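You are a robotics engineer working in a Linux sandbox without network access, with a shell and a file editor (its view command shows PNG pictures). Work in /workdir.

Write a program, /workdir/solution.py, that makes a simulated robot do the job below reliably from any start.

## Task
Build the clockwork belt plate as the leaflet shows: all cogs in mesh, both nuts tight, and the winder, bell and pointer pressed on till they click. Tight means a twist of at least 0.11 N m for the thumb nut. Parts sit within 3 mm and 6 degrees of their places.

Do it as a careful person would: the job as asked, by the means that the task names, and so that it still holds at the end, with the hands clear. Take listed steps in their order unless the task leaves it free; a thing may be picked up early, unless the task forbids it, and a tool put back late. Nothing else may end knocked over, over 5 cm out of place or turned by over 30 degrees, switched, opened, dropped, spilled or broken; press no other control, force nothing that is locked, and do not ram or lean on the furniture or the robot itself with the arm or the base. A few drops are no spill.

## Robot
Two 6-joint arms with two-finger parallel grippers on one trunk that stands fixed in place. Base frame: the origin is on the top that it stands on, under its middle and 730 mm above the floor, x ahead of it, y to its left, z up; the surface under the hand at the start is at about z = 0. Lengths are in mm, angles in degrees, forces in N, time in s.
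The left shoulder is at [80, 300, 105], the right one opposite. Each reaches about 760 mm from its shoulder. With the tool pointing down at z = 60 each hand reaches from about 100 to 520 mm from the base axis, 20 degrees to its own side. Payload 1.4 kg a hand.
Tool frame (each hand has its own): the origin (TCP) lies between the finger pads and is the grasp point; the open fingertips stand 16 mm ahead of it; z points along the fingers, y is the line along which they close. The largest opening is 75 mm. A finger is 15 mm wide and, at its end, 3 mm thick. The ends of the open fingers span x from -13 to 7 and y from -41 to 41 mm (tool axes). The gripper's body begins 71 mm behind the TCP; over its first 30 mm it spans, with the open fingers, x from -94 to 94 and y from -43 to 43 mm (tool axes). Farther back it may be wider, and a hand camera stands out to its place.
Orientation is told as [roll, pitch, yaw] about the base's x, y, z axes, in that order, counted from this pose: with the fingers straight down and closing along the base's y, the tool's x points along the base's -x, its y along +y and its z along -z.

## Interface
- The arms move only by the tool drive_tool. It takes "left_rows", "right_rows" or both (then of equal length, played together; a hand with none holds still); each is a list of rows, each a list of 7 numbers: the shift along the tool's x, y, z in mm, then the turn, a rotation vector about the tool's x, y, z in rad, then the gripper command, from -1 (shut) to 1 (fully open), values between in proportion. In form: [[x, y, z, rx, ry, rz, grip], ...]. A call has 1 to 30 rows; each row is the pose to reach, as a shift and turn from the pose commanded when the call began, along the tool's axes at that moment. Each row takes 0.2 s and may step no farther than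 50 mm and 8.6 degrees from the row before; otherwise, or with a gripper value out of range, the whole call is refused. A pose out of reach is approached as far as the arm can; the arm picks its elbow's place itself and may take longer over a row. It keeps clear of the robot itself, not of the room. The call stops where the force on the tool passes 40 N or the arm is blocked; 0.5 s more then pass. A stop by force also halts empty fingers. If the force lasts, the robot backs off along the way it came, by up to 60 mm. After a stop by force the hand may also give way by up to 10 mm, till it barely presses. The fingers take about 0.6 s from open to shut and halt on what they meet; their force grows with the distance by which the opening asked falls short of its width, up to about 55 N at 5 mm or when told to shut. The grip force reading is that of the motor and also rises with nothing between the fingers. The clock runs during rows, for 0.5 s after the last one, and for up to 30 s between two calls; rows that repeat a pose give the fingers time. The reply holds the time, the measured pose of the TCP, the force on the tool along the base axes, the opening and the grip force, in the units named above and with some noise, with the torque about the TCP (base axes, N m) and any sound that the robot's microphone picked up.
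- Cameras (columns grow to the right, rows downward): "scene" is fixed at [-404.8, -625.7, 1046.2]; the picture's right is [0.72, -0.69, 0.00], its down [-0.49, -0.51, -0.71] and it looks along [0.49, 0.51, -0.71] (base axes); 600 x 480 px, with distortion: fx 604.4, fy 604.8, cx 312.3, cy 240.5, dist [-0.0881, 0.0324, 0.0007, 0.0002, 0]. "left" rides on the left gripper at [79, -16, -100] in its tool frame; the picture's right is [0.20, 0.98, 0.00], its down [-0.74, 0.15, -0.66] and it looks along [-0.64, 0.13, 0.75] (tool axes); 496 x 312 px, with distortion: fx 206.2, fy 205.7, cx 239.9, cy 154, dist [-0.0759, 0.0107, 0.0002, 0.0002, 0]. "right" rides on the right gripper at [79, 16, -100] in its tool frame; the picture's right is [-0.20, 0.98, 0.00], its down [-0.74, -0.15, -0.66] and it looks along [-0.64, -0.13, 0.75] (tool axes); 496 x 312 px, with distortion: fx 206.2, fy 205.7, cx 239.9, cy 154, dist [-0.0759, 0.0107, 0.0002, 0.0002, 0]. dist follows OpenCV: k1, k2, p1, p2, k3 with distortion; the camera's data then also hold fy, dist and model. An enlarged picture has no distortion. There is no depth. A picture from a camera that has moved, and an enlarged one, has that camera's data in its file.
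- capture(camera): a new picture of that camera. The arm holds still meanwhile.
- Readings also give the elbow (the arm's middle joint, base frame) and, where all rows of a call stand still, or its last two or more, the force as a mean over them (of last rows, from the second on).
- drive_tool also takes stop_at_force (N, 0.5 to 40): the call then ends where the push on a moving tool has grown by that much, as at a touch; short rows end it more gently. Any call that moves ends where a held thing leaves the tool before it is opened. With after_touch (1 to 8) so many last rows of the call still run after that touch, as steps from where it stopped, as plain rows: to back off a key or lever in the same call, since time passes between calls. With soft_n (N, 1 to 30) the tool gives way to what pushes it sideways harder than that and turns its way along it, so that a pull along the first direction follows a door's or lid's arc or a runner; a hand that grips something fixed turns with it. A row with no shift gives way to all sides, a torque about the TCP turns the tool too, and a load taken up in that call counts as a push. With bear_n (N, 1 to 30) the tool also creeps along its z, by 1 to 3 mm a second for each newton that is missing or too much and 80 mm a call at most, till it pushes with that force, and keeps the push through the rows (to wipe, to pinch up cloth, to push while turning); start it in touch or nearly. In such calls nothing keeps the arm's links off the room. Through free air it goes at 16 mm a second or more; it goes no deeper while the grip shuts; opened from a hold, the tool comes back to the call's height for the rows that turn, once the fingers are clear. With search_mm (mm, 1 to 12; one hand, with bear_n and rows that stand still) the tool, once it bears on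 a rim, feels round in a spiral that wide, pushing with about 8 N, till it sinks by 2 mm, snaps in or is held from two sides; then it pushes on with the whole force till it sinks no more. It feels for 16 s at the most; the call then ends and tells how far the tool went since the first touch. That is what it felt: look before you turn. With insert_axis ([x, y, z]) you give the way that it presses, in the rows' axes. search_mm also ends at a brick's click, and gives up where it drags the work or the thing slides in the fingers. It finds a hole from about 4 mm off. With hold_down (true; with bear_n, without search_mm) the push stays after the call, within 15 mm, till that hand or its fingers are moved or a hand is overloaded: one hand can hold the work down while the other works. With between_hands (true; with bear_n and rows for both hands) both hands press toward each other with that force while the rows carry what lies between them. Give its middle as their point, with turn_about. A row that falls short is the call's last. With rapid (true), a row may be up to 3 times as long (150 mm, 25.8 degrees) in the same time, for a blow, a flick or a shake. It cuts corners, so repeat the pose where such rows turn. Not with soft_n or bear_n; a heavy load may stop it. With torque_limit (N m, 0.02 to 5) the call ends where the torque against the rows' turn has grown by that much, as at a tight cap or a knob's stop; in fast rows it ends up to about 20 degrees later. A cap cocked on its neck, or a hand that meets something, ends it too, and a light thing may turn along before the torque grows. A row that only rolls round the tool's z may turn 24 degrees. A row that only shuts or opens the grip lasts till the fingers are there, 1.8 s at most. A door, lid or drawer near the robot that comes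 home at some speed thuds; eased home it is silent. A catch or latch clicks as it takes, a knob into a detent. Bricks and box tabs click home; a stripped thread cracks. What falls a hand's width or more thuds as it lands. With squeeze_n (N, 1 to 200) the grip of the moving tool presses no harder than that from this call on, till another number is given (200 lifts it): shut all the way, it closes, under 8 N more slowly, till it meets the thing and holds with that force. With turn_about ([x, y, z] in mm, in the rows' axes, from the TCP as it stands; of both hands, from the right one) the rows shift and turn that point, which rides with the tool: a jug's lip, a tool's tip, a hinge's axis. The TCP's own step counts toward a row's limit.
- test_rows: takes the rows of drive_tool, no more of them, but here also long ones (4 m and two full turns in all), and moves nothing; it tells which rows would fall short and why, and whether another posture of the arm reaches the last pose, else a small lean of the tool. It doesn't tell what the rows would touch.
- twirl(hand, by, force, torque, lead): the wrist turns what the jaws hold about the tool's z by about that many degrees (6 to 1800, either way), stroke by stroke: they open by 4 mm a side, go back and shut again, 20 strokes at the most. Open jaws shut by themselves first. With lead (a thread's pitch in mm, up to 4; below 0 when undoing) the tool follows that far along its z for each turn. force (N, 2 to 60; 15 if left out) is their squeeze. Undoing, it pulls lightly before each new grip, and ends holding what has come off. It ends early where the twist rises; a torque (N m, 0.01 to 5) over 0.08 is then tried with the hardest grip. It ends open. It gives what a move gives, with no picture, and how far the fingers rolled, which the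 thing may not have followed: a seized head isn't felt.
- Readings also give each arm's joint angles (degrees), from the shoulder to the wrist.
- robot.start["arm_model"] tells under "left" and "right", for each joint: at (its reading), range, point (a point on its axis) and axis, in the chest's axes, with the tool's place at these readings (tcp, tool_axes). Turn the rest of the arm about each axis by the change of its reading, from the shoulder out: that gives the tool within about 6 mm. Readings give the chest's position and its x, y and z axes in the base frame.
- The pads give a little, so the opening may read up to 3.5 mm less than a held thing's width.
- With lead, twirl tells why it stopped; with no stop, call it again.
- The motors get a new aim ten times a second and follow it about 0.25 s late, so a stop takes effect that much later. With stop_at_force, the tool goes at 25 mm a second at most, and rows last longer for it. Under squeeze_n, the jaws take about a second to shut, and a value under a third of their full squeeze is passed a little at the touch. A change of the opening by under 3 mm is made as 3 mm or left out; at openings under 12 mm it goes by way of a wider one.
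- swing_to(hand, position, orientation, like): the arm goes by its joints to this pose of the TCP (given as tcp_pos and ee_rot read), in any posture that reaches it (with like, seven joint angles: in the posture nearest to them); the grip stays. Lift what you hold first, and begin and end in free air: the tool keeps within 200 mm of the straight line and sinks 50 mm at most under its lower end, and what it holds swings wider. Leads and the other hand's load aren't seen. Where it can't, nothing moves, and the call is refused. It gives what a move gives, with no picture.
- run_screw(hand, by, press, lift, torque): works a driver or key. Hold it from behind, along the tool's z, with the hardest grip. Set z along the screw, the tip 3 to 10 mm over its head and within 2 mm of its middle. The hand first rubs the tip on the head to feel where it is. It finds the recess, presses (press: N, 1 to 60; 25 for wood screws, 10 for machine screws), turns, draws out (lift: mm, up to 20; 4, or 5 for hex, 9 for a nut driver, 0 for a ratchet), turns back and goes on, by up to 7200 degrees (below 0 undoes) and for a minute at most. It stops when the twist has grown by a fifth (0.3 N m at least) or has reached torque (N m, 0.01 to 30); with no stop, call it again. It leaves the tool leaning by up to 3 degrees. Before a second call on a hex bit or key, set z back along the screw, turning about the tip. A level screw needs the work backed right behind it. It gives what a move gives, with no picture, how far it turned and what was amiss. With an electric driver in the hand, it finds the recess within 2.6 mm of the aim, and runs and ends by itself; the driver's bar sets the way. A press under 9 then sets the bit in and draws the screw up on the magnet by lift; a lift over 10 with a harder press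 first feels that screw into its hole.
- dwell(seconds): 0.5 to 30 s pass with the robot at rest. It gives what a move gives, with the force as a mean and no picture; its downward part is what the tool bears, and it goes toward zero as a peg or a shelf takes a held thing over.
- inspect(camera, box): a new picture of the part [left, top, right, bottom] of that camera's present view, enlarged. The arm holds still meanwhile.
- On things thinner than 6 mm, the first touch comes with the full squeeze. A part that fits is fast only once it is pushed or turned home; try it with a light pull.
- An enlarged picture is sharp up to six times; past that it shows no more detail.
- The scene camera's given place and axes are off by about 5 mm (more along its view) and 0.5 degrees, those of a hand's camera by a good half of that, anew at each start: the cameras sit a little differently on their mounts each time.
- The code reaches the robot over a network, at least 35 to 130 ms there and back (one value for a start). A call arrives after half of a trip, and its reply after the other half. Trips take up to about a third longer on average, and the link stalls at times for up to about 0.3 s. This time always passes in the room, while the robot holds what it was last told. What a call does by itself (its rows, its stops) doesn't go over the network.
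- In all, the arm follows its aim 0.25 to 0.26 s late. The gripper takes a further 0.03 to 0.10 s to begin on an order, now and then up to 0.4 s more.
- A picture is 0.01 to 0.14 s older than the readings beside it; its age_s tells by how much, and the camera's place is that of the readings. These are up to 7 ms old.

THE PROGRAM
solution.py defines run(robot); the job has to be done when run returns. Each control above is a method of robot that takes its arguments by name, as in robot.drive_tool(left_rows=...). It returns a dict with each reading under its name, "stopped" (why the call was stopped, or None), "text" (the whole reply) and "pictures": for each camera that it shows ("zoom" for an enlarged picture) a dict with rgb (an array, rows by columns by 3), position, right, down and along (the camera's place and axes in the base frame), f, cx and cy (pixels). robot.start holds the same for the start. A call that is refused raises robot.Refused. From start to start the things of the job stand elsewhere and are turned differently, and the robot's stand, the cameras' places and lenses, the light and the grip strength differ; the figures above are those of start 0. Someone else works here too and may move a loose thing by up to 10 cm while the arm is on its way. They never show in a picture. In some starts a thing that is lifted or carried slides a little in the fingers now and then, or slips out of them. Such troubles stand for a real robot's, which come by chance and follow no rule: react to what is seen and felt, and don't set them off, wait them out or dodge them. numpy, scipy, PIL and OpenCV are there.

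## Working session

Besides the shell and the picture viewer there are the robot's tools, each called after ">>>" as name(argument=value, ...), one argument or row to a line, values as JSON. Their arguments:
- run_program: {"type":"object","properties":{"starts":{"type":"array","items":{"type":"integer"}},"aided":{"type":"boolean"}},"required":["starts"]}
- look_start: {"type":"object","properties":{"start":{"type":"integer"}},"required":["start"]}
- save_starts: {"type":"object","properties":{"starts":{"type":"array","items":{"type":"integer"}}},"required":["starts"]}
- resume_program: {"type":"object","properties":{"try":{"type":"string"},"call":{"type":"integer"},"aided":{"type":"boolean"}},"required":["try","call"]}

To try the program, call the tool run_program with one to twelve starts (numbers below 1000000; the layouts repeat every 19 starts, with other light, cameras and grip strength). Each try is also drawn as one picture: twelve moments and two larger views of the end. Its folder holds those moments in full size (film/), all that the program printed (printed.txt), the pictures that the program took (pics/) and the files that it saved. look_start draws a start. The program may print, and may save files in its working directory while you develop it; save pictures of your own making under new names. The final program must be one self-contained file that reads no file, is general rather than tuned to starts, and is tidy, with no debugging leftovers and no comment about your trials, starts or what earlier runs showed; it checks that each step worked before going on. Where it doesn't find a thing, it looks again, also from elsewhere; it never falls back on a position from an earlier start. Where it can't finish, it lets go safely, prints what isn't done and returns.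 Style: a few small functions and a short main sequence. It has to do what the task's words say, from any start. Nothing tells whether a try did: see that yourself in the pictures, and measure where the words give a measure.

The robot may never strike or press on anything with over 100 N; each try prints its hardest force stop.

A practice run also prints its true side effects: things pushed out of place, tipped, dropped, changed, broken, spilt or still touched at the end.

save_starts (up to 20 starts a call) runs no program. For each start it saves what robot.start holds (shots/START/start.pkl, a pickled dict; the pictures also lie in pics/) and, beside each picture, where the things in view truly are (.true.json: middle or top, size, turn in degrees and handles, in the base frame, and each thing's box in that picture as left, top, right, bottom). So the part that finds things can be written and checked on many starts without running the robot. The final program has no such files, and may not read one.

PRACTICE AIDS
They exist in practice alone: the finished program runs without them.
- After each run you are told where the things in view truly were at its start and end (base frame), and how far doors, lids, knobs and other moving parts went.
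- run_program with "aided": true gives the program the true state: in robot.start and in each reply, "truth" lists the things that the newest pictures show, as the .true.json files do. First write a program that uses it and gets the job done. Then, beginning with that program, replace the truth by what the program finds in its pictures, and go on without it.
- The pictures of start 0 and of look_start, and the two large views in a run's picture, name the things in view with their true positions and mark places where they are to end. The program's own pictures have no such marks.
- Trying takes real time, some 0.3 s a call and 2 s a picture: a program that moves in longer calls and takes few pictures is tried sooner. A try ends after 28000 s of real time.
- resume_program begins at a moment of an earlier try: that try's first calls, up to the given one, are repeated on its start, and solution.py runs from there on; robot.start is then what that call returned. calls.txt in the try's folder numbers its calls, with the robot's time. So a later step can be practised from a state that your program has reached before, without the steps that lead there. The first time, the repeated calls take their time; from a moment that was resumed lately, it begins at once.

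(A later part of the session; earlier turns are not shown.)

View /workdir/view/sc0.png

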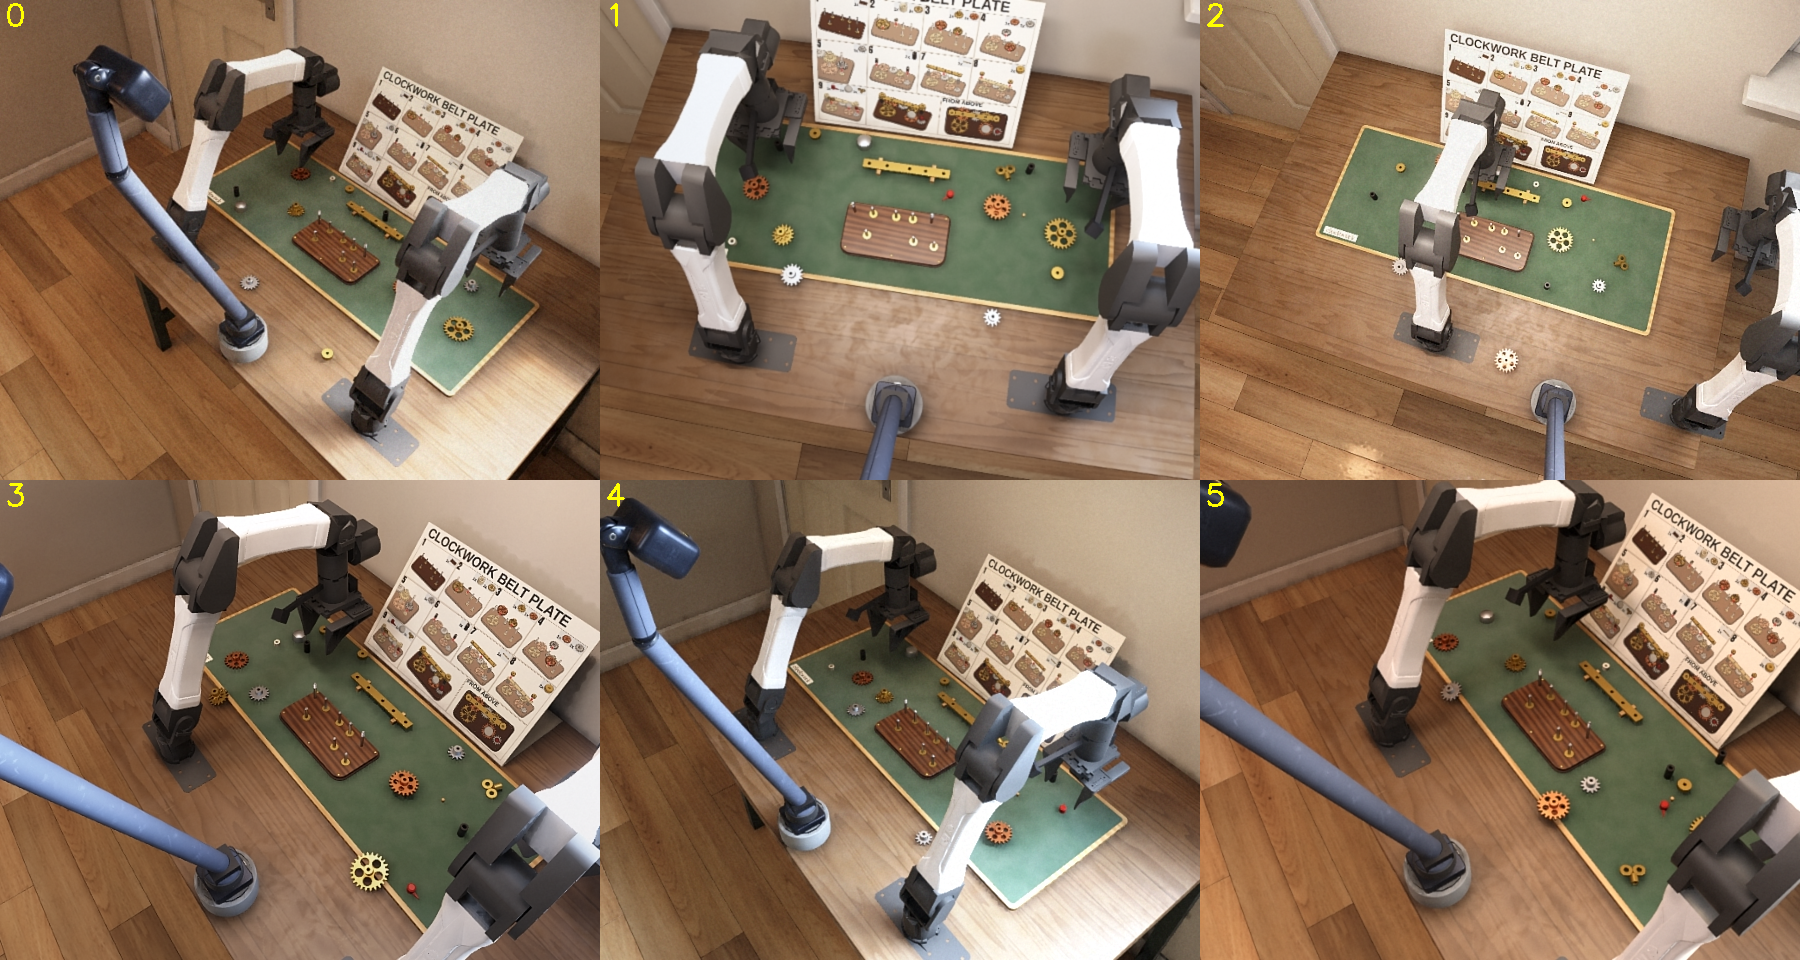

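View /workdir/view/sc6.png

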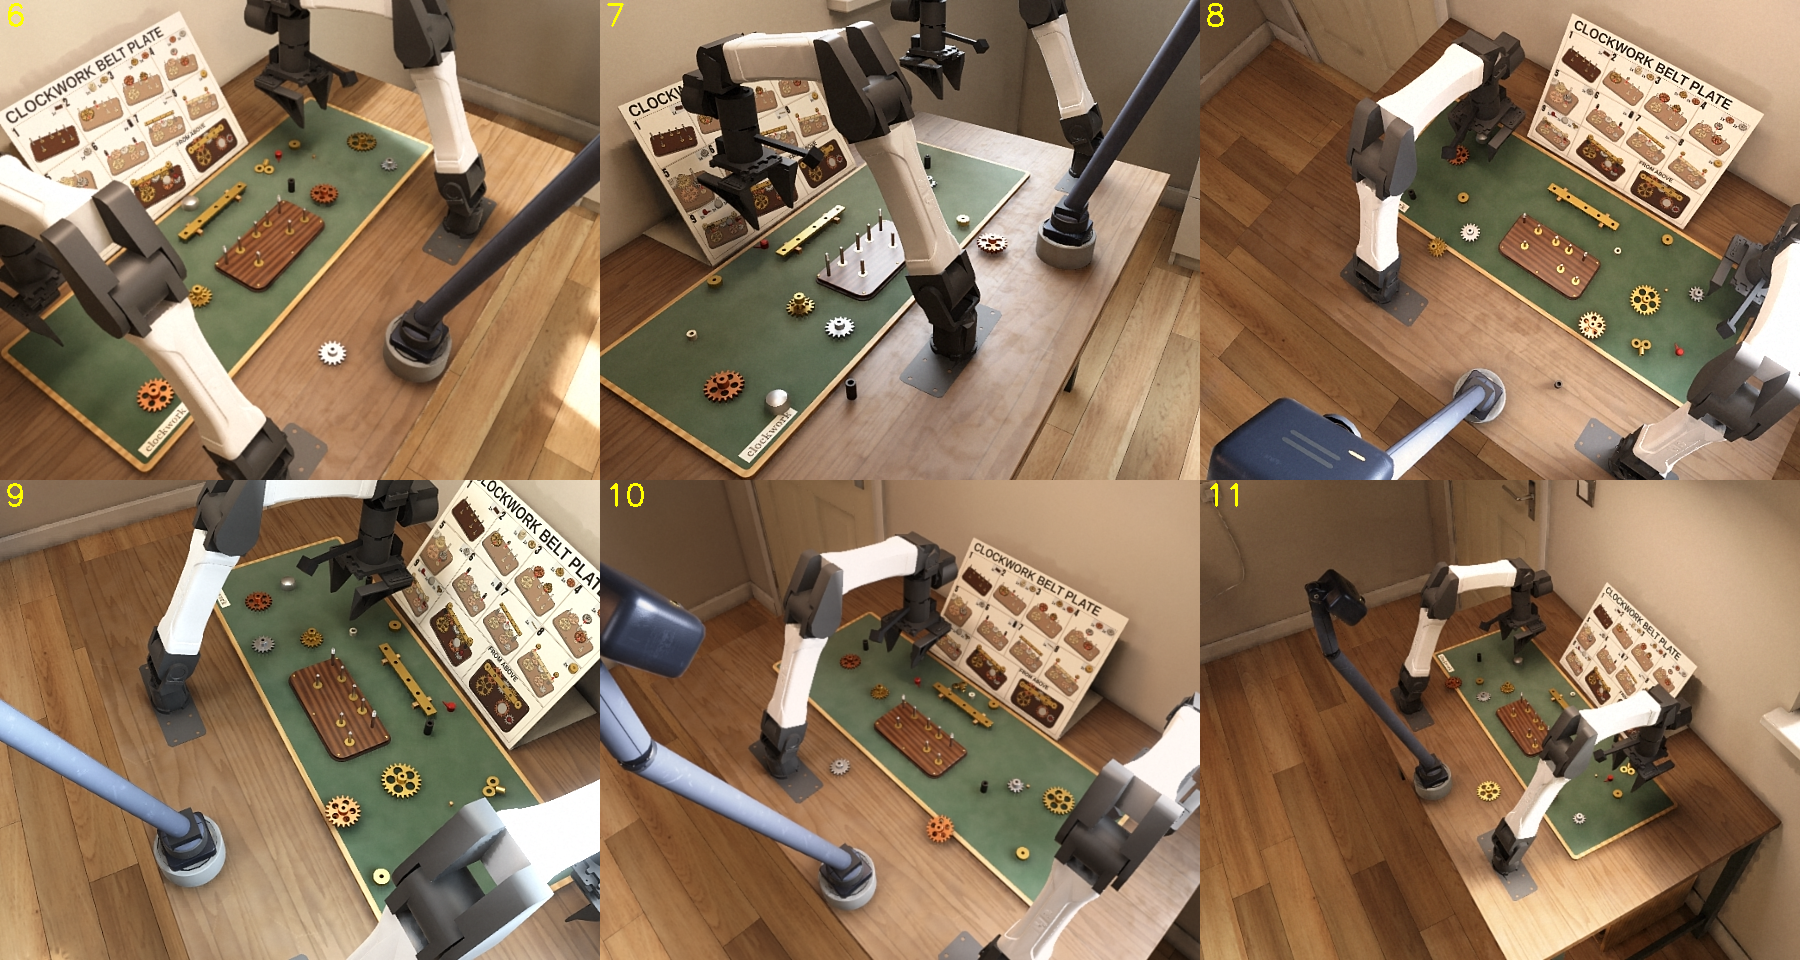

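View /workdir/view/sc12.png

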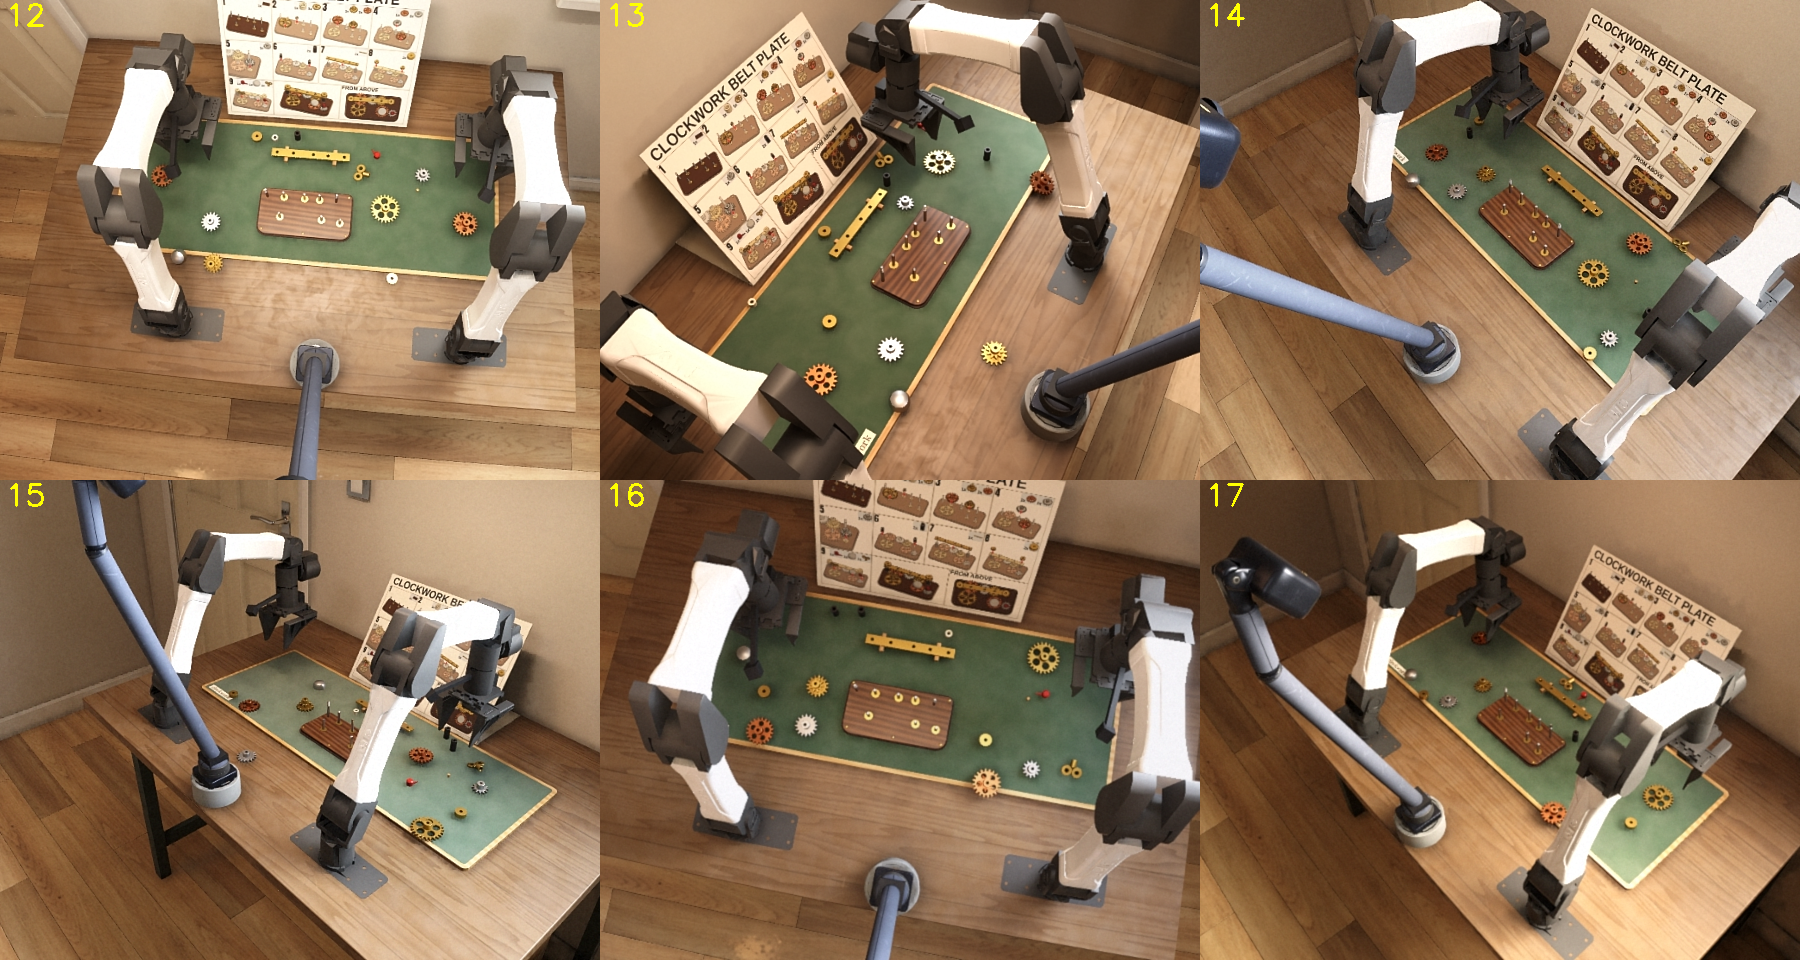

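```bash
cd /workdir; cat > /tmp/a.py <<'E'
import pickle, json, numpy as np, cv2
from collections import defaultdict
A=defaultdict(list)
for s in range(19):
    th={}
    for c in ['scene','left','right']:
        for t in json.load(open(f'shots/{s}/pics/000_{c}.true.json'))['things']:
            th[(t['name'],tuple(t['centre']))]=t
    for k,t in sorted(th.items()):
        c=t['centre']
        A[t['name']].append(f"{s}:({c[0]:.0f},{c[1]:.0f},{c[2]:.0f})"+(f"T{t['tilt']}" if t['tilt'] else '')+(f"y{t['yaw']:.0f}" if t['name'] in('belt plate','bridge bar','green project board','butterfly winder') else ''))
for k,v in A.items(): print(k,' '.join(v))
E
python3 /tmp/a.py
```

```text
belt plate 0:(317,50,36)y-90 1:(317,50,36)y-90 2:(317,250,36)y-90 3:(317,150,36)y-90 4:(317,50,36)y-90 5:(317,150,36)y-90 6:(317,-50,36)y-90 7:(267,200,36)y-90 8:(317,50,36)y-90 9:(317,150,36)y-90 10:(317,150,36)y-90 11:(317,50,36)y-90 12:(317,50,36)y-90 13:(317,-150,36)y-90 14:(317,100,36)y-90 15:(317,-50,36)y-90 16:(317,50,36)y-90 17:(317,50,36)y-90 18:(317,100,36)y-90
black pillar 0:(275,367,23) 0:(486,40,23) 1:(467,318,23) 1:(493,-198,23) 2:(250,84,23) 2:(344,566,23) 3:(375,-161,23) 3:(423,366,23) 4:(387,372,23) 4:(484,-210,23) 5:(422,-55,23) 5:(521,-82,23) 6:(374,-187,23) 6:(429,172,23) 7:(130,457,14) 7:(356,-128,23) 8:(106,-113,14) 8:(261,379,23) 9:(434,40,23) 9:(512,399,23) 10:(323,-37,23) 10:(422,461,23) 11:(328,373,23) 11:(516,-117,23) 12:(474,341,23) 12:(499,84,23) 13:(320,-424,23) 13:(463,-264,23) 14:(355,-207,23) 14:(393,384,23) 15:(480,-241,23) 15:(508,-201,23) 16:(499,211,23) 16:(507,158,23) 17:(392,-54,23) 17:(508,-179,23) 18:(493,298,23) 18:(504,367,23)
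bridge bar 0:(455,50,22)y-90 1:(455,50,22)y-90 2:(455,250,22)y-90 3:(455,150,22)y-90 4:(455,50,22)y-90 5:(455,150,22)y-90 6:(455,-50,22)y-90 7:(405,200,22)y-90 8:(455,50,22)y-90 9:(455,150,22)y-90 10:(455,150,22)y-90 11:(455,50,22)y-90 12:(455,50,22)y-90 13:(455,-150,22)y-90 14:(455,100,22)y-90 15:(455,-50,22)y-90 16:(455,50,22)y-90 17:(455,50,22)y-90 18:(455,100,22)y-90
copper double cog 0:(344,-144,22) 1:(401,-140,22) 2:(58,126,13) 3:(357,-29,22) 4:(293,-245,22) 5:(216,0,22) 6:(309,-205,22) 7:(115,56,13) 8:(241,-105,22) 9:(233,-39,22) 10:(193,-41,18)T21 12:(324,-300,22) 13:(193,-413,18)T22 14:(463,-92,22) 15:(396,-216,22) 16:(218,-140,22) 17:(215,-166,22) 18:(230,-102,22)
cream collar 0:(498,238,14) 1:(253,364,14) 2:(495,181,14) 3:(380,424,14) 4:(300,387,14) 5:(494,209,14) 6:(449,95,14) 7:(390,500,14) 8:(411,-66,14) 9:(424,297,14) 10:(497,157,14) 11:(505,94,14) 12:(493,136,14) 13:(526,85,14) 14:(525,345,14) 15:(422,12,14) 16:(496,-20,14) 17:(447,-81,14) 18:(503,-39,14)
gold double cog 0:(345,215,22) 1:(282,268,22) 2:(345,415,22) 3:(190,366,18)T15 4:(345,215,22) 5:(345,315,22) 6:(345,115,22) 7:(295,365,22) 8:(194,260,19)T18 9:(345,315,22) 10:(345,315,22) 11:(345,215,22) 12:(189,238,18)T15 13:(122,-42,13) 14:(345,265,22) 15:(345,115,22) 16:(345,215,22) 17:(345,215,22) 18:(345,265,22)
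green project board 0:(370,50,10)y-90 6:(370,-50,10)y-90 7:(320,200,10)y-90 11:(370,50,10)y-90
large gold cog 0:(346,-292,18) 1:(368,-271,18) 2:(372,84,18) 3:(200,-119,17)T15 4:(345,-125,18) 5:(402,-177,18) 6:(340,-396,18) 8:(352,-169,18) 9:(345,-25,18) 10:(414,-159,18) 11:(120,-92,9) 12:(345,-125,18) 13:(399,-364,19)T1 14:(345,-75,18) 15:(234,-367,18) 16:(482,-213,18) 17:(409,-282,18) 18:(311,-251,18)
middle silver cog 0:(112,117,8) 1:(206,233,17) 2:(194,439,14)T17 3:(265,320,17) 4:(265,220,17) 5:(199,322,15)T21 6:(106,74,8) 7:(215,370,17) 8:(265,220,17) 9:(256,341,17) 10:(146,215,8) 11:(265,220,17) 12:(282,255,17) 13:(272,40,17) 14:(265,270,17) 15:(118,55,8) 16:(265,220,17) 17:(250,231,17) 18:(227,276,17)
red pointer 0:(485,-161,16) 1:(411,-40,16) 2:(495,48,16) 3:(236,-190,16) 4:(447,-275,16) 5:(369,-103,16) 6:(454,-250,16) 7:(461,277,16) 8:(301,-274,16) 9:(495,72,16) 10:(433,274,16) 11:(416,-220,16) 12:(475,-96,16) 13:(479,-437,16) 14:(405,-218,16) 15:(319,-258,16) 16:(410,-220,16) 17:(498,28,16) 18:(227,-161,16)
silver bell 0:(252,321,18) 1:(504,146,18) 2:(502,284,18) 3:(434,412,18) 4:(502,315,18) 5:(370,469,18) 6:(509,-42,18) 7:(199,526,18) 8:(477,342,18) 9:(365,474,18) 10:(498,348,18) 11:(432,304,18) 12:(196,315,15)T23 13:(215,109,18) 14:(208,362,18) 15:(441,167,18) 16:(383,372,18) 17:(236,364,18) 18:(446,325,18)
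single copper cog 0:(453,315,18) 1:(373,346,18) 2:(491,426,18) 3:(278,434,18) 4:(342,307,18) 5:(257,449,18) 6:(276,287,18) 7:(280,543,18) 8:(404,361,18) 9:(292,454,18) 10:(361,449,18) 11:(210,319,18) 12:(381,382,18) 13:(343,141,18) 14:(300,394,18) 15:(242,210,18) 16:(238,307,18) 17:(456,355,18) 18:(458,247,18)
small silver cog 0:(462,-240,18) 1:(184,-156,9) 2:(288,-36,18) 3:(491,-35,18) 4:(176,-158,9) 5:(296,3,18) 6:(253,-361,18) 7:(316,-65,18) 8:(425,-253,18) 9:(375,-157,18) 10:(378,-76,18) 11:(280,-287,18) 12:(432,-205,18) 13:(405,-237,18) 14:(267,-191,18) 15:(410,-365,18) 16:(260,-221,18) 17:(375,-170,18) 18:(412,-206,18)
thumb nut 0:(103,-144,7) 0:(498,175,16) 1:(285,-269,16) 1:(507,250,16) 2:(438,529,16) 2:(468,93,16) 3:(491,391,16) 3:(511,276,16) 4:(494,168,16) 4:(513,-71,16) 5:(428,-88,16) 5:(490,399,16) 6:(447,-298,16) 7:(189,26,16) 7:(450,396,16) 8:(321,281,16) 8:(494,-142,16) 9:(237,-155,16) 9:(502,274,16) 10:(268,-183,16) 10:(510,100,16) 11:(282,279,16) 11:(408,-275,16) 12:(192,-148,7) 12:(491,177,16) 13:(386,50,16) 13:(500,-101,16) 14:(217,-188,16) 14:(438,404,16) 15:(240,275,16) 15:(313,-387,16) 16:(299,-125,16) 16:(315,314,16) 17:(217,284,16) 17:(315,-287,16) 18:(228,332,16) 18:(458,-155,16)
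butterfly winder 1:(481,-152,14)T102y108 2:(358,-73,14)T102y32 3:(487,-132,14)T102y-115 4:(466,-70,14)T102y-15 5:(252,-163,14)T102y147 6:(457,-209,14)T102y-156 7:(413,-92,14)T102y180 8:(262,-210,14)T102y117 9:(474,-101,14)T102y-143 10:(501,196,14)T102y158 11:(485,-218,14)T102y-49 12:(424,-69,14)T102y165 13:(504,-314,14)T102y-118 14:(537,-150,10)T73y-103 15:(468,-317,14)T102y152 16:(276,-299,14)T102y-95 17:(506,82,14)T102y-99 18:(388,-84,14)T102y-150
```

```bash
cd /workdir; cat > solution.py <<'E'
import pickle
def run(robot):
    print(robot.start.keys())
    print([m for m in dir(robot) if not m.startswith('_')])
    out=[]
    for box in ([235,20,440,190],[235,40,340,124],[330,45,435,129],[235,95,340,179],[320,100,425,184]):
        r=robot.inspect(camera='scene',box=box)
        print(r['text'], {k:(v if k!='rgb' else v.shape) for k,v in r['pictures']['zoom'].items()})
E
cat > solution.py <<'E'
import pickle
def run(robot):
    print([m for m in dir(robot) if not m.startswith('_')])
    for box in ([320,0,580,230],[340,20,450,110],[430,50,560,160],[320,80,440,180],[380,130,520,235],[290,200,410,305],[340,170,430,240]):
        r=robot.inspect(camera='scene',box=box)
        print(r['text'], {k:(v if k!='rgb' else v.shape) for k,v in r['pictures']['zoom'].items()})
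E
```

```text
(no output)
```

>>> run_program(
  starts=[8],
)

```text
start 8: the program ran to its end; ended at 0 s after 7 calls; force stops 0; side effects: none; picture: runs/003_start8/film.png
truly, at the start (base frame, mm): belt plate middle [317.0, 50.0, 36.0], turned -90.0 degrees; large gold cog middle [352.0, -169.0, 18.0], turned -63.0 degrees; copper double cog middle [241.0, -105.0, 22.0], turned 16.0 degrees; middle silver cog middle [265.0, 220.0, 17.0], turned 22.0 degrees; gold double cog middle [194.0, 260.0, 19.0], turned 86.0 degrees; single copper cog middle [404.0, 361.0, 18.0], turned 111.0 degrees; small silver cog middle [425.0, -253.0, 18.0], turned -61.0 degrees; cream collar middle [411.0, -66.0, 14.0], turned -177.0 degrees; bridge bar middle [455.0, 50.0, 22.0], turned -90.0 degrees; black pillar middle [261.0, 379.0, 23.0], turned 94.0 degrees; black pillar middle [106.0, -113.0, 14.0], turned -141.0 degrees; thumb nut middle [321.0, 281.0, 16.0], turned 164.0 degrees; thumb nut middle [494.0, -142.0, 16.0], turned -18.0 degrees; butterfly winder middle [262.0, -210.0, 14.0], turned 117.0 degrees; silver bell middle [477.0, 342.0, 18.0], turned 47.0 degrees; red pointer middle [301.0, -274.0, 16.0], turned 52.0 degrees
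truly, at the end (base frame, mm): belt plate middle [317.0, 50.0, 36.0], turned -90.0 degrees; large gold cog middle [352.0, -169.0, 18.0], turned -63.0 degrees; copper double cog middle [241.0, -105.0, 22.0], turned 16.0 degrees; middle silver cog middle [265.0, 220.0, 17.0], turned 22.0 degrees; gold double cog middle [194.0, 260.0, 19.0], turned 86.0 degrees; single copper cog middle [404.0, 361.0, 18.0], turned 111.0 degrees; small silver cog middle [425.0, -253.0, 18.0], turned -61.0 degrees; cream collar middle [411.0, -66.0, 14.0], turned -177.0 degrees; bridge bar middle [455.0, 50.0, 22.0], turned -90.0 degrees; black pillar middle [261.0, 379.0, 23.0], turned 94.0 degrees; black pillar middle [106.0, -113.0, 14.0], turned -141.0 degrees; thumb nut middle [321.0, 281.0, 16.0], turned 164.0 degrees; thumb nut middle [494.0, -142.0, 16.0], turned -18.0 degrees; butterfly winder middle [262.0, -210.0, 14.0], turned 117.0 degrees; silver bell middle [477.0, 342.0, 18.0], turned 47.0 degrees; red pointer middle [301.0, -274.0, 16.0], turned 52.0 degrees
['Refused', 'start']
1.99 times; it has an f, cx and cy of its own {'position': array([ -11.4,  -83.9, 1003. ]), 'right': array([ 0.5791, -0.8153,  0.    ]), 'down': array([-0.7609, -0.5405, -0.3591]), 'along': array([ 0.2928,  0.2079, -0.9333]), 'f': 979.8, 'cx': 14.2, 'cy': 499.5, 'age_s': 0.081, 'rgb': (479, 600, 3)}
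5.07 times; it has an f, cx and cy of its own {'position': array([ -11.4,  -83.9, 1003. ]), 'right': array([ 0.5791, -0.8153,  0.    ]), 'down': array([-0.7609, -0.5405, -0.3591]), 'along': array([ 0.2928,  0.2079, -0.9333]), 'f': 2493.8, 'cx': -128.3, 'cy': 1144.8, 'age_s': 0.054, 'rgb': (479, 600, 3)}
4.13 times; it has an f, cx and cy of its own {'position': array([ -11.4,  -83.9, 1003. ]), 'right': array([ 0.5791, -0.8153,  0.    ]), 'down': array([-0.7609, -0.5405, -0.3591]), 'along': array([ 0.2928,  0.2079, -0.9333]), 'f': 2032.7, 'cx': -474.2, 'cy': 813.9, 'age_s': 0.104, 'rgb': (479, 600, 3)}
4.68 times; it has an f, cx and cy of its own {'position': array([ -11.4,  -83.9, 1003. ]), 'right': array([ 0.5791, -0.8153,  0.    ]), 'down': array([-0.7609, -0.5405, -0.3591]), 'along': array([ 0.2928,  0.2079, -0.9333]), 'f': 2300.0, 'cx': -21.2, 'cy': 761.9, 'age_s': 0.088, 'rgb': (479, 600, 3)}
4.17 times; it has an f, cx and cy of its own {'position': array([ -11.4,  -83.9, 1003. ]), 'right': array([ 0.5791, -0.8153,  0.    ]), 'down': array([-0.7609, -0.5405, -0.3591]), 'along': array([ 0.2928,  0.2079, -0.9333]), 'f': 2049.6, 'cx': -282.8, 'cy': 485.6, 'age_s': 0.071, 'rgb': (479, 600, 3)}
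4.54 times; it has an f, cx and cy of its own {'position': array([ -11.4,  -83.9, 1003. ]), 'right': array([ 0.5791, -0.8153,  0.    ]), 'down': array([-0.7609, -0.5405, -0.3591]), 'along': array([ 0.2928,  0.2079, -0.9333]), 'f': 2233.3, 'cx': 127.8, 'cy': 184.4, 'age_s': 0.055, 'rgb': (479, 600, 3)}
6.61 times; it has an f, cx and cy of its own {'position': array([ -11.4,  -83.9, 1003. ]), 'right': array([ 0.5791, -0.8153,  0.    ]), 'down': array([-0.7609, -0.5405, -0.3591]), 'along': array([ 0.2928,  0.2079, -0.9333]), 'f': 3248.9, 'cx': -183.1, 'cy': 475.4, 'age_s': 0.058, 'rgb': (479, 600, 3)}
```

```bash
cd /workdir; ls runs/003_start8 runs/003_start8/pics; cat runs/003_start8/calls.txt; python3 -c "
import cv2,glob,numpy as np
f=sorted(glob.glob('runs/003_start8/pics/*zoom*.png'));print(f)
a=[cv2.imread(x) for x in f]
cv2.imwrite('view/l1.png',np.vstack([np.hstack(a[1:3]),np.hstack(a[3:5])]))
cv2.imwrite('view/l2.png',np.hstack([a[0],a[5],a[6]]))
"
```

```text
runs/003_start8:
calls.txt
film
film.png
pics
printed.txt
solution.py

runs/003_start8/pics:
000_left.json
000_left.png
000_right.json
000_right.png
000_scene.json
000_scene.png
001_zoom.json
001_zoom.png
002_zoom.json
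002_zoom.png
003_zoom.json
003_zoom.png
004_zoom.json
004_zoom.png
005_zoom.json
005_zoom.png
006_zoom.json
006_zoom.png
007_zoom.json
007_zoom.png
1 0.1 s inspect
2 0.1 s inspect
3 0.1 s inspect
4 0.2 s inspect
5 0.2 s inspect
6 0.3 s inspect
7 0.4 s inspect
['runs/003_start8/pics/001_zoom.png', 'runs/003_start8/pics/002_zoom.png', 'runs/003_start8/pics/003_zoom.png', 'runs/003_start8/pics/004_zoom.png', 'runs/003_start8/pics/005_zoom.png', 'runs/003_start8/pics/006_zoom.png', 'runs/003_start8/pics/007_zoom.png']
```

View /workdir/view/l1.png

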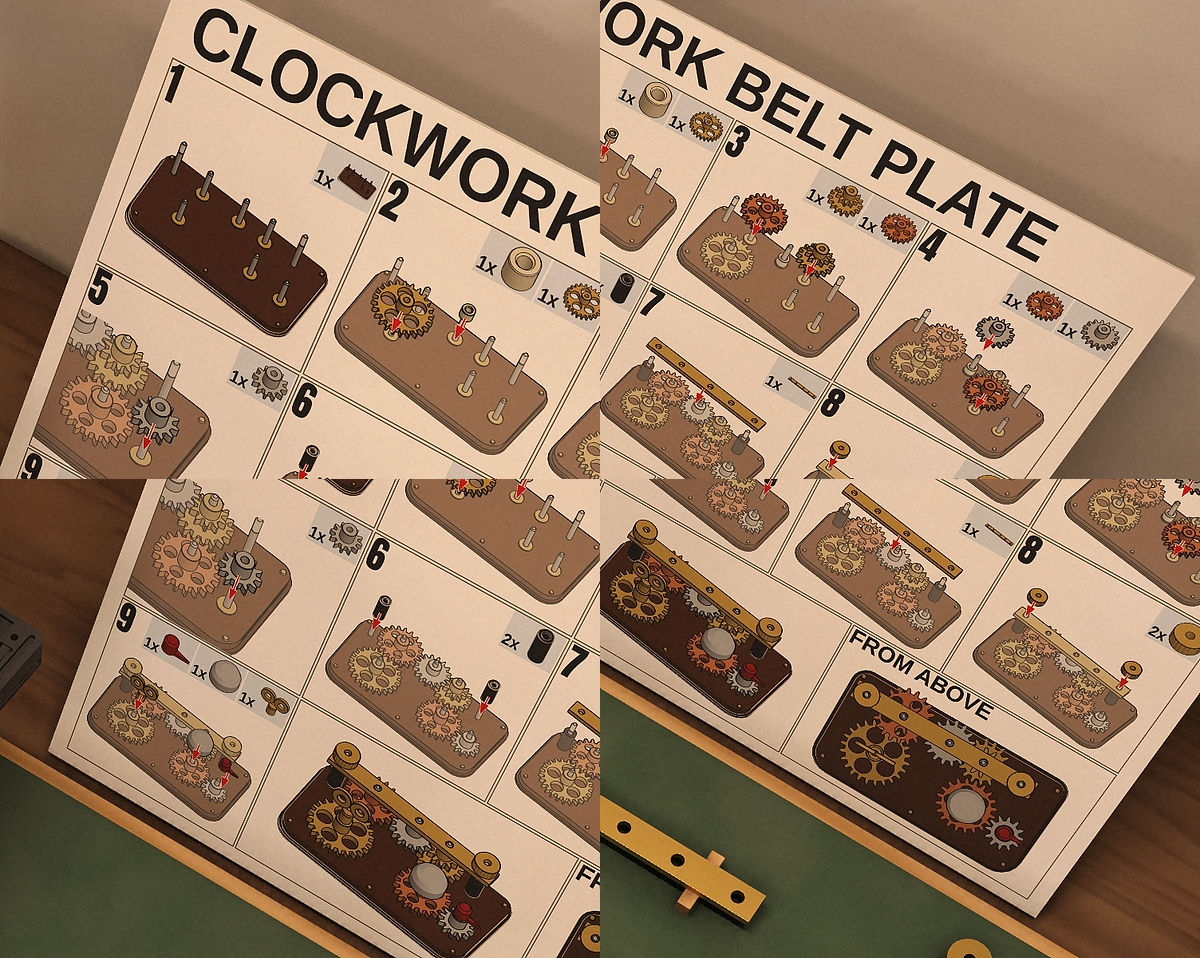

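View /workdir/view/l2.png

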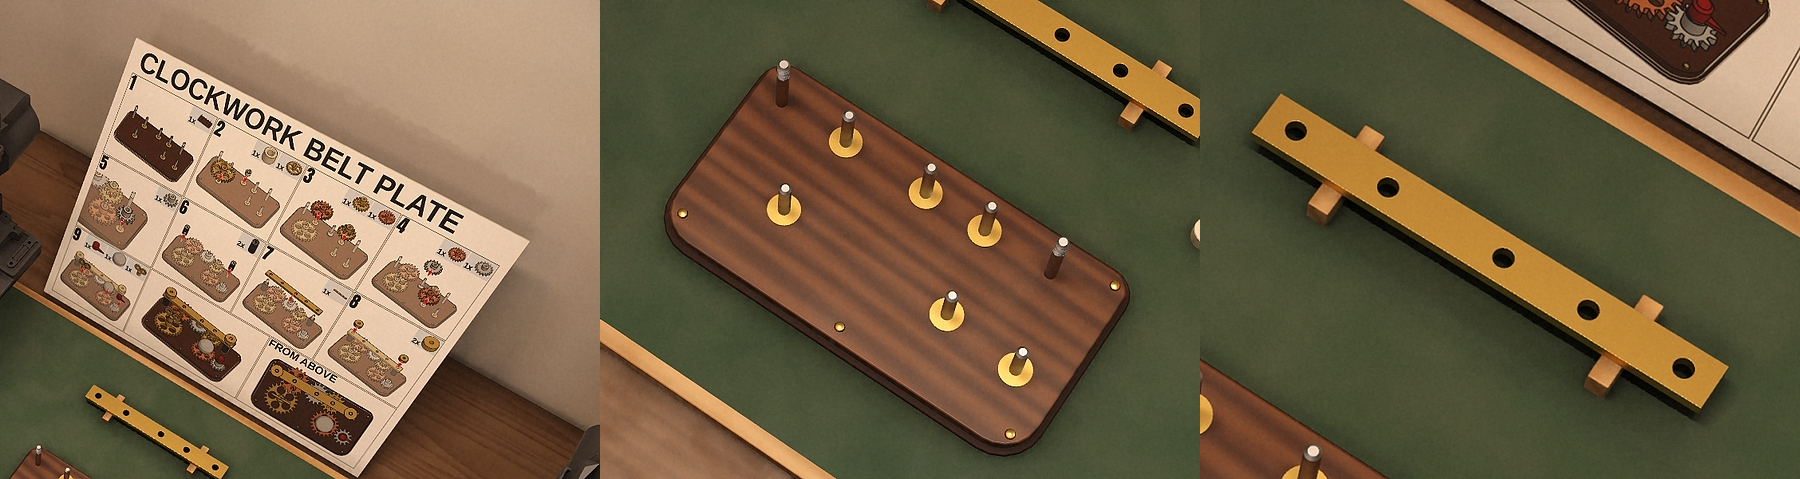

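View /workdir/runs/003_start8/film.png

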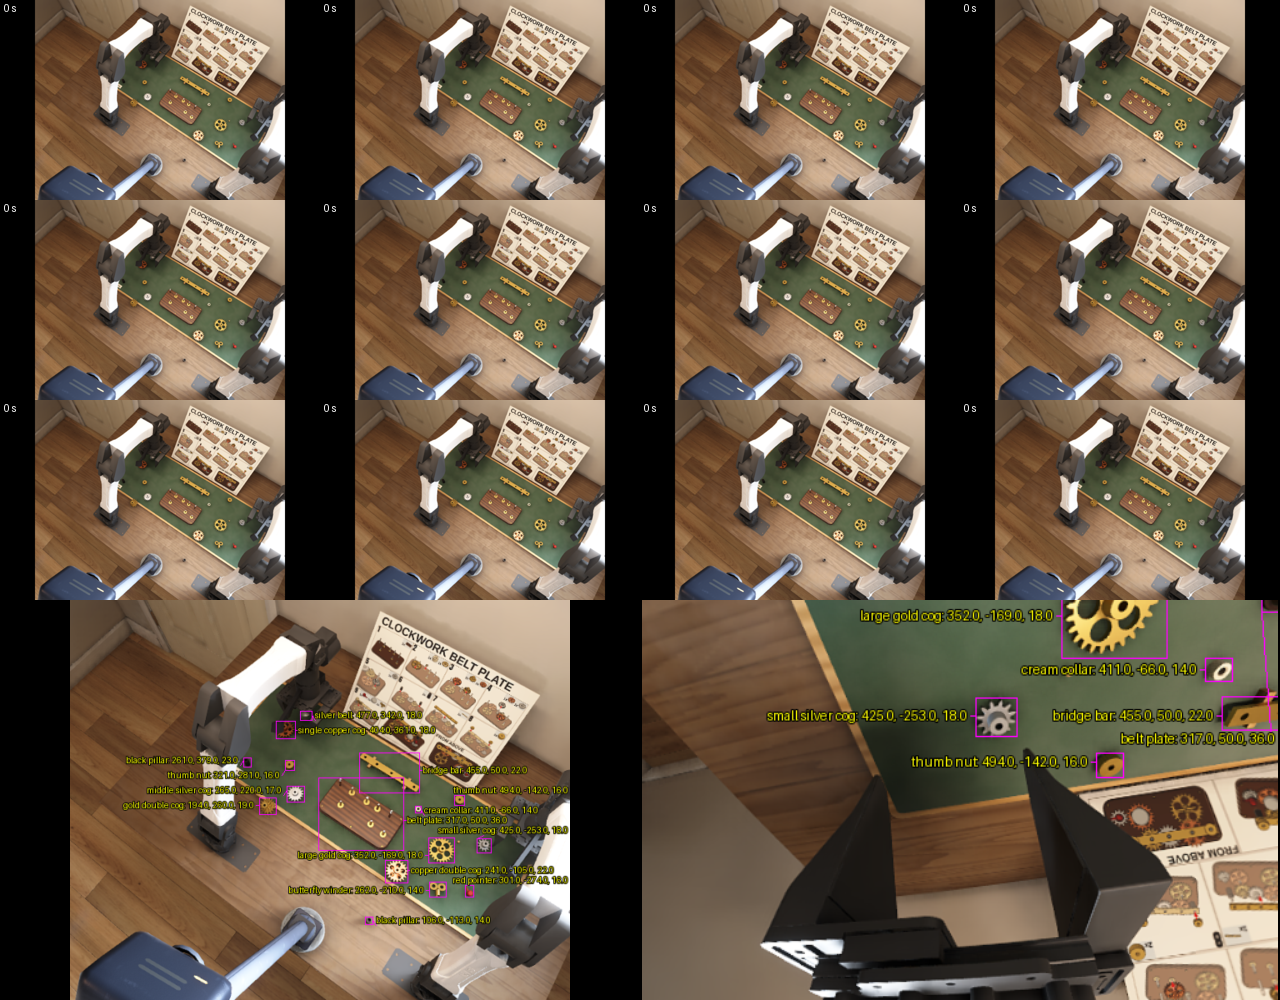

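```bash
cd /workdir; cat > solution.py <<'E'
import pickle, time, numpy as np, cv2
def proj(p,X):
    d=np.array(X)-p['position']; z=d@p['along']; x=d@p['right']/z; y=d@p['down']/z
    k=p.get('dist',np.zeros(5)); r2=x*x+y*y; s=1+k[0]*r2+k[1]*r2*r2
    return np.array([p['cx']+p['f']*x*s,p['cy']+p.get('fy',p['f'])*y*s])
def run(robot):
    t=time.time()
    print(robot.start['truth'] if 'truth' in robot.start else None)
    r=robot.drive_tool(left_rows=[[0,40*i/4*4,-10*i,0,0,0,1] for i in range(1,5)],right_rows=[[0,-40*i,-10*i,0,0,0,1] for i in range(1,5)])
    print(time.time()-t); print(r['text']); print(r.keys(), r['pictures'].keys())
    sc=robot.start['pictures']['scene']
    for box in ([430,55,520,127],[400,85,490,157],[470,100,560,172],[500,130,590,202],[420,130,510,202],[440,180,530,252],[400,30,490,102]):
        t=time.time()
        r=robot.inspect(camera='scene',box=box)
        print(time.time()-t)
    for P in ([357,-29,22],[190,366,18],[200,-119,17],[265,320,17],[278,434,18],[491,-35,18],[487,-132,14],[236,-190,16],[434,412,18],[380,424,14],[511,276,16],[423,366,23],[317,100,36],[317,200,36],[400,-130,9]):
        u=proj(sc,P)
        box=[u[0]-45,u[1]-36,u[0]+45,u[1]+36]
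        try: r=robot.inspect(camera='scene',box=[int(b) for b in box])
        except robot.Refused as e: print(e)
E
```

```text
(no output)
```

>>> run_program(
  starts=[3],
  aided=true,
)

```text
start 3: the program ran to its end; ended at 2 s after 23 calls; force stops 0; side effects: none; picture: runs/004_start3/film.png
truly, at the start (base frame, mm): belt plate middle [317.0, 150.0, 36.0], turned -90.0 degrees; large gold cog middle [200.0, -119.0, 17.0], turned 176.0 degrees; copper double cog middle [357.0, -29.0, 22.0], turned 136.0 degrees; middle silver cog middle [265.0, 320.0, 17.0], turned 22.0 degrees; gold double cog middle [190.0, 366.0, 18.0], turned 106.0 degrees; single copper cog middle [278.0, 434.0, 18.0], turned -166.0 degrees; small silver cog middle [491.0, -35.0, 18.0], turned -146.0 degrees; cream collar middle [380.0, 424.0, 14.0], turned 41.0 degrees; bridge bar middle [455.0, 150.0, 22.0], turned -90.0 degrees; black pillar middle [423.0, 366.0, 23.0], turned 117.0 degrees; black pillar middle [375.0, -161.0, 23.0], turned 59.0 degrees; thumb nut middle [491.0, 391.0, 16.0], turned 35.0 degrees; thumb nut middle [511.0, 276.0, 16.0], turned -126.0 degrees; butterfly winder middle [487.0, -132.0, 14.0], turned -115.0 degrees; silver bell middle [434.0, 412.0, 18.0], turned 74.0 degrees; red pointer middle [236.0, -190.0, 16.0], turned -91.0 degrees
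truly, at the end (base frame, mm): belt plate middle [317.0, 150.0, 36.0], turned -90.0 degrees; large gold cog middle [200.0, -119.0, 17.0], turned 176.0 degrees; copper double cog middle [357.0, -29.0, 22.0], turned 136.0 degrees; middle silver cog middle [265.0, 320.0, 17.0], turned 22.0 degrees; gold double cog middle [190.0, 366.0, 18.0], turned 106.0 degrees; single copper cog middle [278.0, 434.0, 18.0], turned -166.0 degrees; small silver cog middle [491.0, -35.0, 18.0], turned -146.0 degrees; cream collar middle [380.0, 424.0, 14.0], turned 41.0 degrees; bridge bar middle [455.0, 150.0, 22.0], turned -90.0 degrees; black pillar middle [423.0, 366.0, 23.0], turned 117.0 degrees; black pillar middle [375.0, -161.0, 23.0], turned 59.0 degrees; thumb nut middle [491.0, 391.0, 16.0], turned 35.0 degrees; thumb nut middle [511.0, 276.0, 16.0], turned -126.0 degrees; butterfly winder middle [487.0, -132.0, 14.0], turned -115.0 degrees; silver bell middle [434.0, 412.0, 18.0], turned 74.0 degrees; red pointer middle [236.0, -190.0, 16.0], turned -91.0 degrees
tilt': 0, 'foot_top_z': [9.0, 37.0]}, {'name': 'black pillar', 'centre': [375.0, -161.0, 23.0], 'size': [13.0, 14.0, 28.0], 'yaw': 59.0, 'tilt': 0, 'foot_top_z': [9.0, 37.0]}, {'name': 'thumb nut', 'centre': [491.0, 391.0, 16.0], 'size': [23.0, 24.0, 13.0], 'yaw': 35.0, 'tilt': 0, 'foot_top_z': [9.0, 22.0]}, {'name': 'thumb nut', 'centre': [511.0, 276.0, 16.0], 'size': [23.0, 24.0, 13.0], 'yaw': -126.0, 'tilt': 0, 'foot_top_z': [9.0, 22.0]}, {'name': 'butterfly winder', 'centre': [487.0, -132.0, 14.0], 'size': [39.0, 12.0, 33.0], 'yaw': -115.0, 'tilt': 102, 'foot_top_z': [5.0, 24.0]}, {'name': 'silver bell', 'centre': [434.0, 412.0, 18.0], 'size': [34.0, 34.0, 18.0], 'yaw': 74.0, 'tilt': 0, 'foot_top_z': [9.0, 27.0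]}, {'name': 'red pointer', 'centre': [236.0, -190.0, 16.0], 'size': [28.0, 14.0, 13.0], 'yaw': -91.0, 'tilt': 0, 'foot_top_z': [9.0, 22.0]}]
1.4471464157104492
time: 1.1
left_tcp_pos: [398.2, 410.6, 145.0]
left_ee_rot: [-0.3, -1.3, 2.2]
left_force: [-3.6, -1.0, -1.4]
left_torque: [-0.09, -0.05, 0.03]
left_grip_width: 75.1
left_grip_force: 0.1
left_joint angles: [-16.6, 28.5, 0.0, 64.0, 86.3, 89.4, -14.4]
left_elbow: [199.9, 342.2, 337.0]
right_tcp_pos: [395.1, -384.5, 147.3]
right_ee_rot: [0.5, -0.1, -1.2]
right_force: [-3.7, 0.8, -1.3]
right_torque: [-0.03, -0.03, -0.03]
right_grip_width: 75.1
right_grip_force: 0.1
right_joint angles: [-12.9, 27.3, 0.0, 65.5, 87.2, 89.5, -11.7]
right_elbow: [198.0, -330.9, 340.0]
right hand out of reach, approached as far as the arm can: row 3 (row 3: joint 4 at its end (1 is at the shoulder); short by 30.0 mm and 0.0 degrees)
left joints allow a turn about the tool's z of: [100.0, 0.0]
right joints allow a turn about the tool's z of: [130.0, -110.0]
chest position: [-0.1, -0.0, 105.0]
chest axes: [[1.0, 0.0, 0.0], [0.0, 1.0, 0.0], [0.0, 0.0, 1.0]]
dict_keys(['stopped', 'text', 'time', 'left_tcp_pos', 'left_ee_rot', 'left_force', 'left_torque', 'left_grip_width', 'left_grip_force', 'left_joint angles', 'left_elbow', 'right_tcp_pos', 'right_ee_rot', 'right_force', 'right_torque', 'right_grip_width', 'right_grip_force', 'right_joint angles', 'right_elbow', 'right hand out of reach, approached as far as the arm can', "left joints allow a turn about the tool's z of", "right joints allow a turn about the tool's z of", 'chest position', 'chest axes', 'truth', 'pictures']) dict_keys([])
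0.9194371700286865
0.6692972183227539
0.6355390548706055
0.6028344631195068
0.5645644664764404
0.5442550182342529
0.5524380207061768
```

```bash
cd /workdir; d=$(ls -d runs/* | tail -1); cat $d/printed.txt | cut -c1-1500; ls $d/pics | grep png
```

```text
[{'name': 'belt plate', 'centre': [317.0, 150.0, 36.0], 'size': [208.0, 110.0, 54.0], 'yaw': -90.0, 'tilt': 0, 'foot_top_z': [9.0, 63.0]}, {'name': 'large gold cog', 'centre': [200.0, -119.0, 17.0], 'size': [65.0, 65.0, 18.0], 'yaw': 176.0, 'tilt': 15, 'foot_top_z': [-1.0, 34.0]}, {'name': 'copper double cog', 'centre': [357.0, -29.0, 22.0], 'size': [54.0, 54.0, 26.0], 'yaw': 136.0, 'tilt': 0, 'foot_top_z': [9.0, 35.0]}, {'name': 'middle silver cog', 'centre': [265.0, 320.0, 17.0], 'size': [44.0, 44.0, 16.0], 'yaw': 22.0, 'tilt': 0, 'foot_top_z': [9.0, 25.0]}, {'name': 'gold double cog', 'centre': [190.0, 366.0, 18.0], 'size': [44.0, 44.0, 26.0], 'yaw': 106.0, 'tilt': 15, 'foot_top_z': [-1.0, 38.0]}, {'name': 'single copper cog', 'centre': [278.0, 434.0, 18.0], 'size': [54.0, 54.0, 18.0], 'yaw': -166.0, 'tilt': 0, 'foot_top_z': [9.0, 27.0]}, {'name': 'small silver cog', 'centre': [491.0, -35.0, 18.0], 'size': [34.0, 34.0, 18.0], 'yaw': -146.0, 'tilt': 0, 'foot_top_z': [9.0, 27.0]}, {'name': 'cream collar', 'centre': [380.0, 424.0, 14.0], 'size': [13.0, 14.0, 10.0], 'yaw': 41.0, 'tilt': 0, 'foot_top_z': [9.0, 19.0]}, {'name': 'bridge bar', 'centre': [455.0, 150.0, 22.0], 'size': [176.0, 18.0, 5.0], 'yaw': -90.0, 'tilt': 0, 'foot_top_z': [19.0, 24.0]}, {'name': 'black pillar', 'centre': [423.0, 366.0, 23.0], 'size': [13.0, 14.0, 28.0], 'yaw': 117.0, 'tilt': 0, 'foot_top_z': [9.0, 37.0]}, {'name': 'black pillar', 'centre': [375.0, -161.0, 23.0], 'size': [13.0, 14.0, 28.0], 'yaw'
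1.4471464157104492
time: 1.1
left_tcp_pos: [398.2, 410.6, 145.0]
left_ee_rot: [-0.3, -1.3, 2.2]
left_force: [-3.6, -1.0, -1.4]
left_torque: [-0.09, -0.05, 0.03]
left_grip_width: 75.1
left_grip_force: 0.1
left_joint angles: [-16.6, 28.5, 0.0, 64.0, 86.3, 89.4, -14.4]
left_elbow: [199.9, 342.2, 337.0]
right_tcp_pos: [395.1, -384.5, 147.3]
right_ee_rot: [0.5, -0.1, -1.2]
right_force: [-3.7, 0.8, -1.3]
right_torque: [-0.03, -0.03, -0.03]
right_grip_width: 75.1
right_grip_force: 0.1
right_joint angles: [-12.9, 27.3, 0.0, 65.5, 87.2, 89.5, -11.7]
right_elbow: [198.0, -330.9, 340.0]
right hand out of reach, approached as far as the arm can: row 3 (row 3: joint 4 at its end (1 is at the shoulder); short by 30.0 mm and 0.0 degrees)
left joints allow a turn about the tool's z of: [100.0, 0.0]
right joints allow a turn about the tool's z of: [130.0, -110.0]
chest position: [-0.1, -0.0, 105.0]
chest axes: [[1.0, 0.0, 0.0], [0.0, 1.0, 0.0], [0.0, 0.0, 1.0]]
dict_keys(['stopped', 'text', 'time', 'left_tcp_pos', 'left_ee_rot', 'left_force', 'left_torque', 'left_grip_width', 'left_grip_force', 'left_joint angles', 'left_elbow', 'right_tcp_pos', 'right_ee_rot', 'right_force', 'right_torque', 'right_grip_width', 'right_grip_force', 'right_joint angles', 'right_elbow', 'right hand out of reach, approached as far as the arm can', "left joints allow a turn about the tool's z of", "right joints allow a turn about the tool's z of", 'chest position', 'chest axes', 'truth', 'pictures']) dict_keys([])
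0.9194371700286865
0.6692972183227539
0.6355390548706055
0.6028344631195068
0.5645644664764404
0.5442550182342529
0.5524380207061768
000_left.png
000_right.png
000_scene.png
002_zoom.png
003_zoom.png
004_zoom.png
005_zoom.png
006_zoom.png
007_zoom.png
008_zoom.png
009_zoom.png
010_zoom.png
011_zoom.png
012_zoom.png
013_zoom.png
014_zoom.png
015_zoom.png
016_zoom.png
017_zoom.png
018_zoom.png
019_zoom.png
020_zoom.png
021_zoom.png
022_zoom.png
023_zoom.png
```

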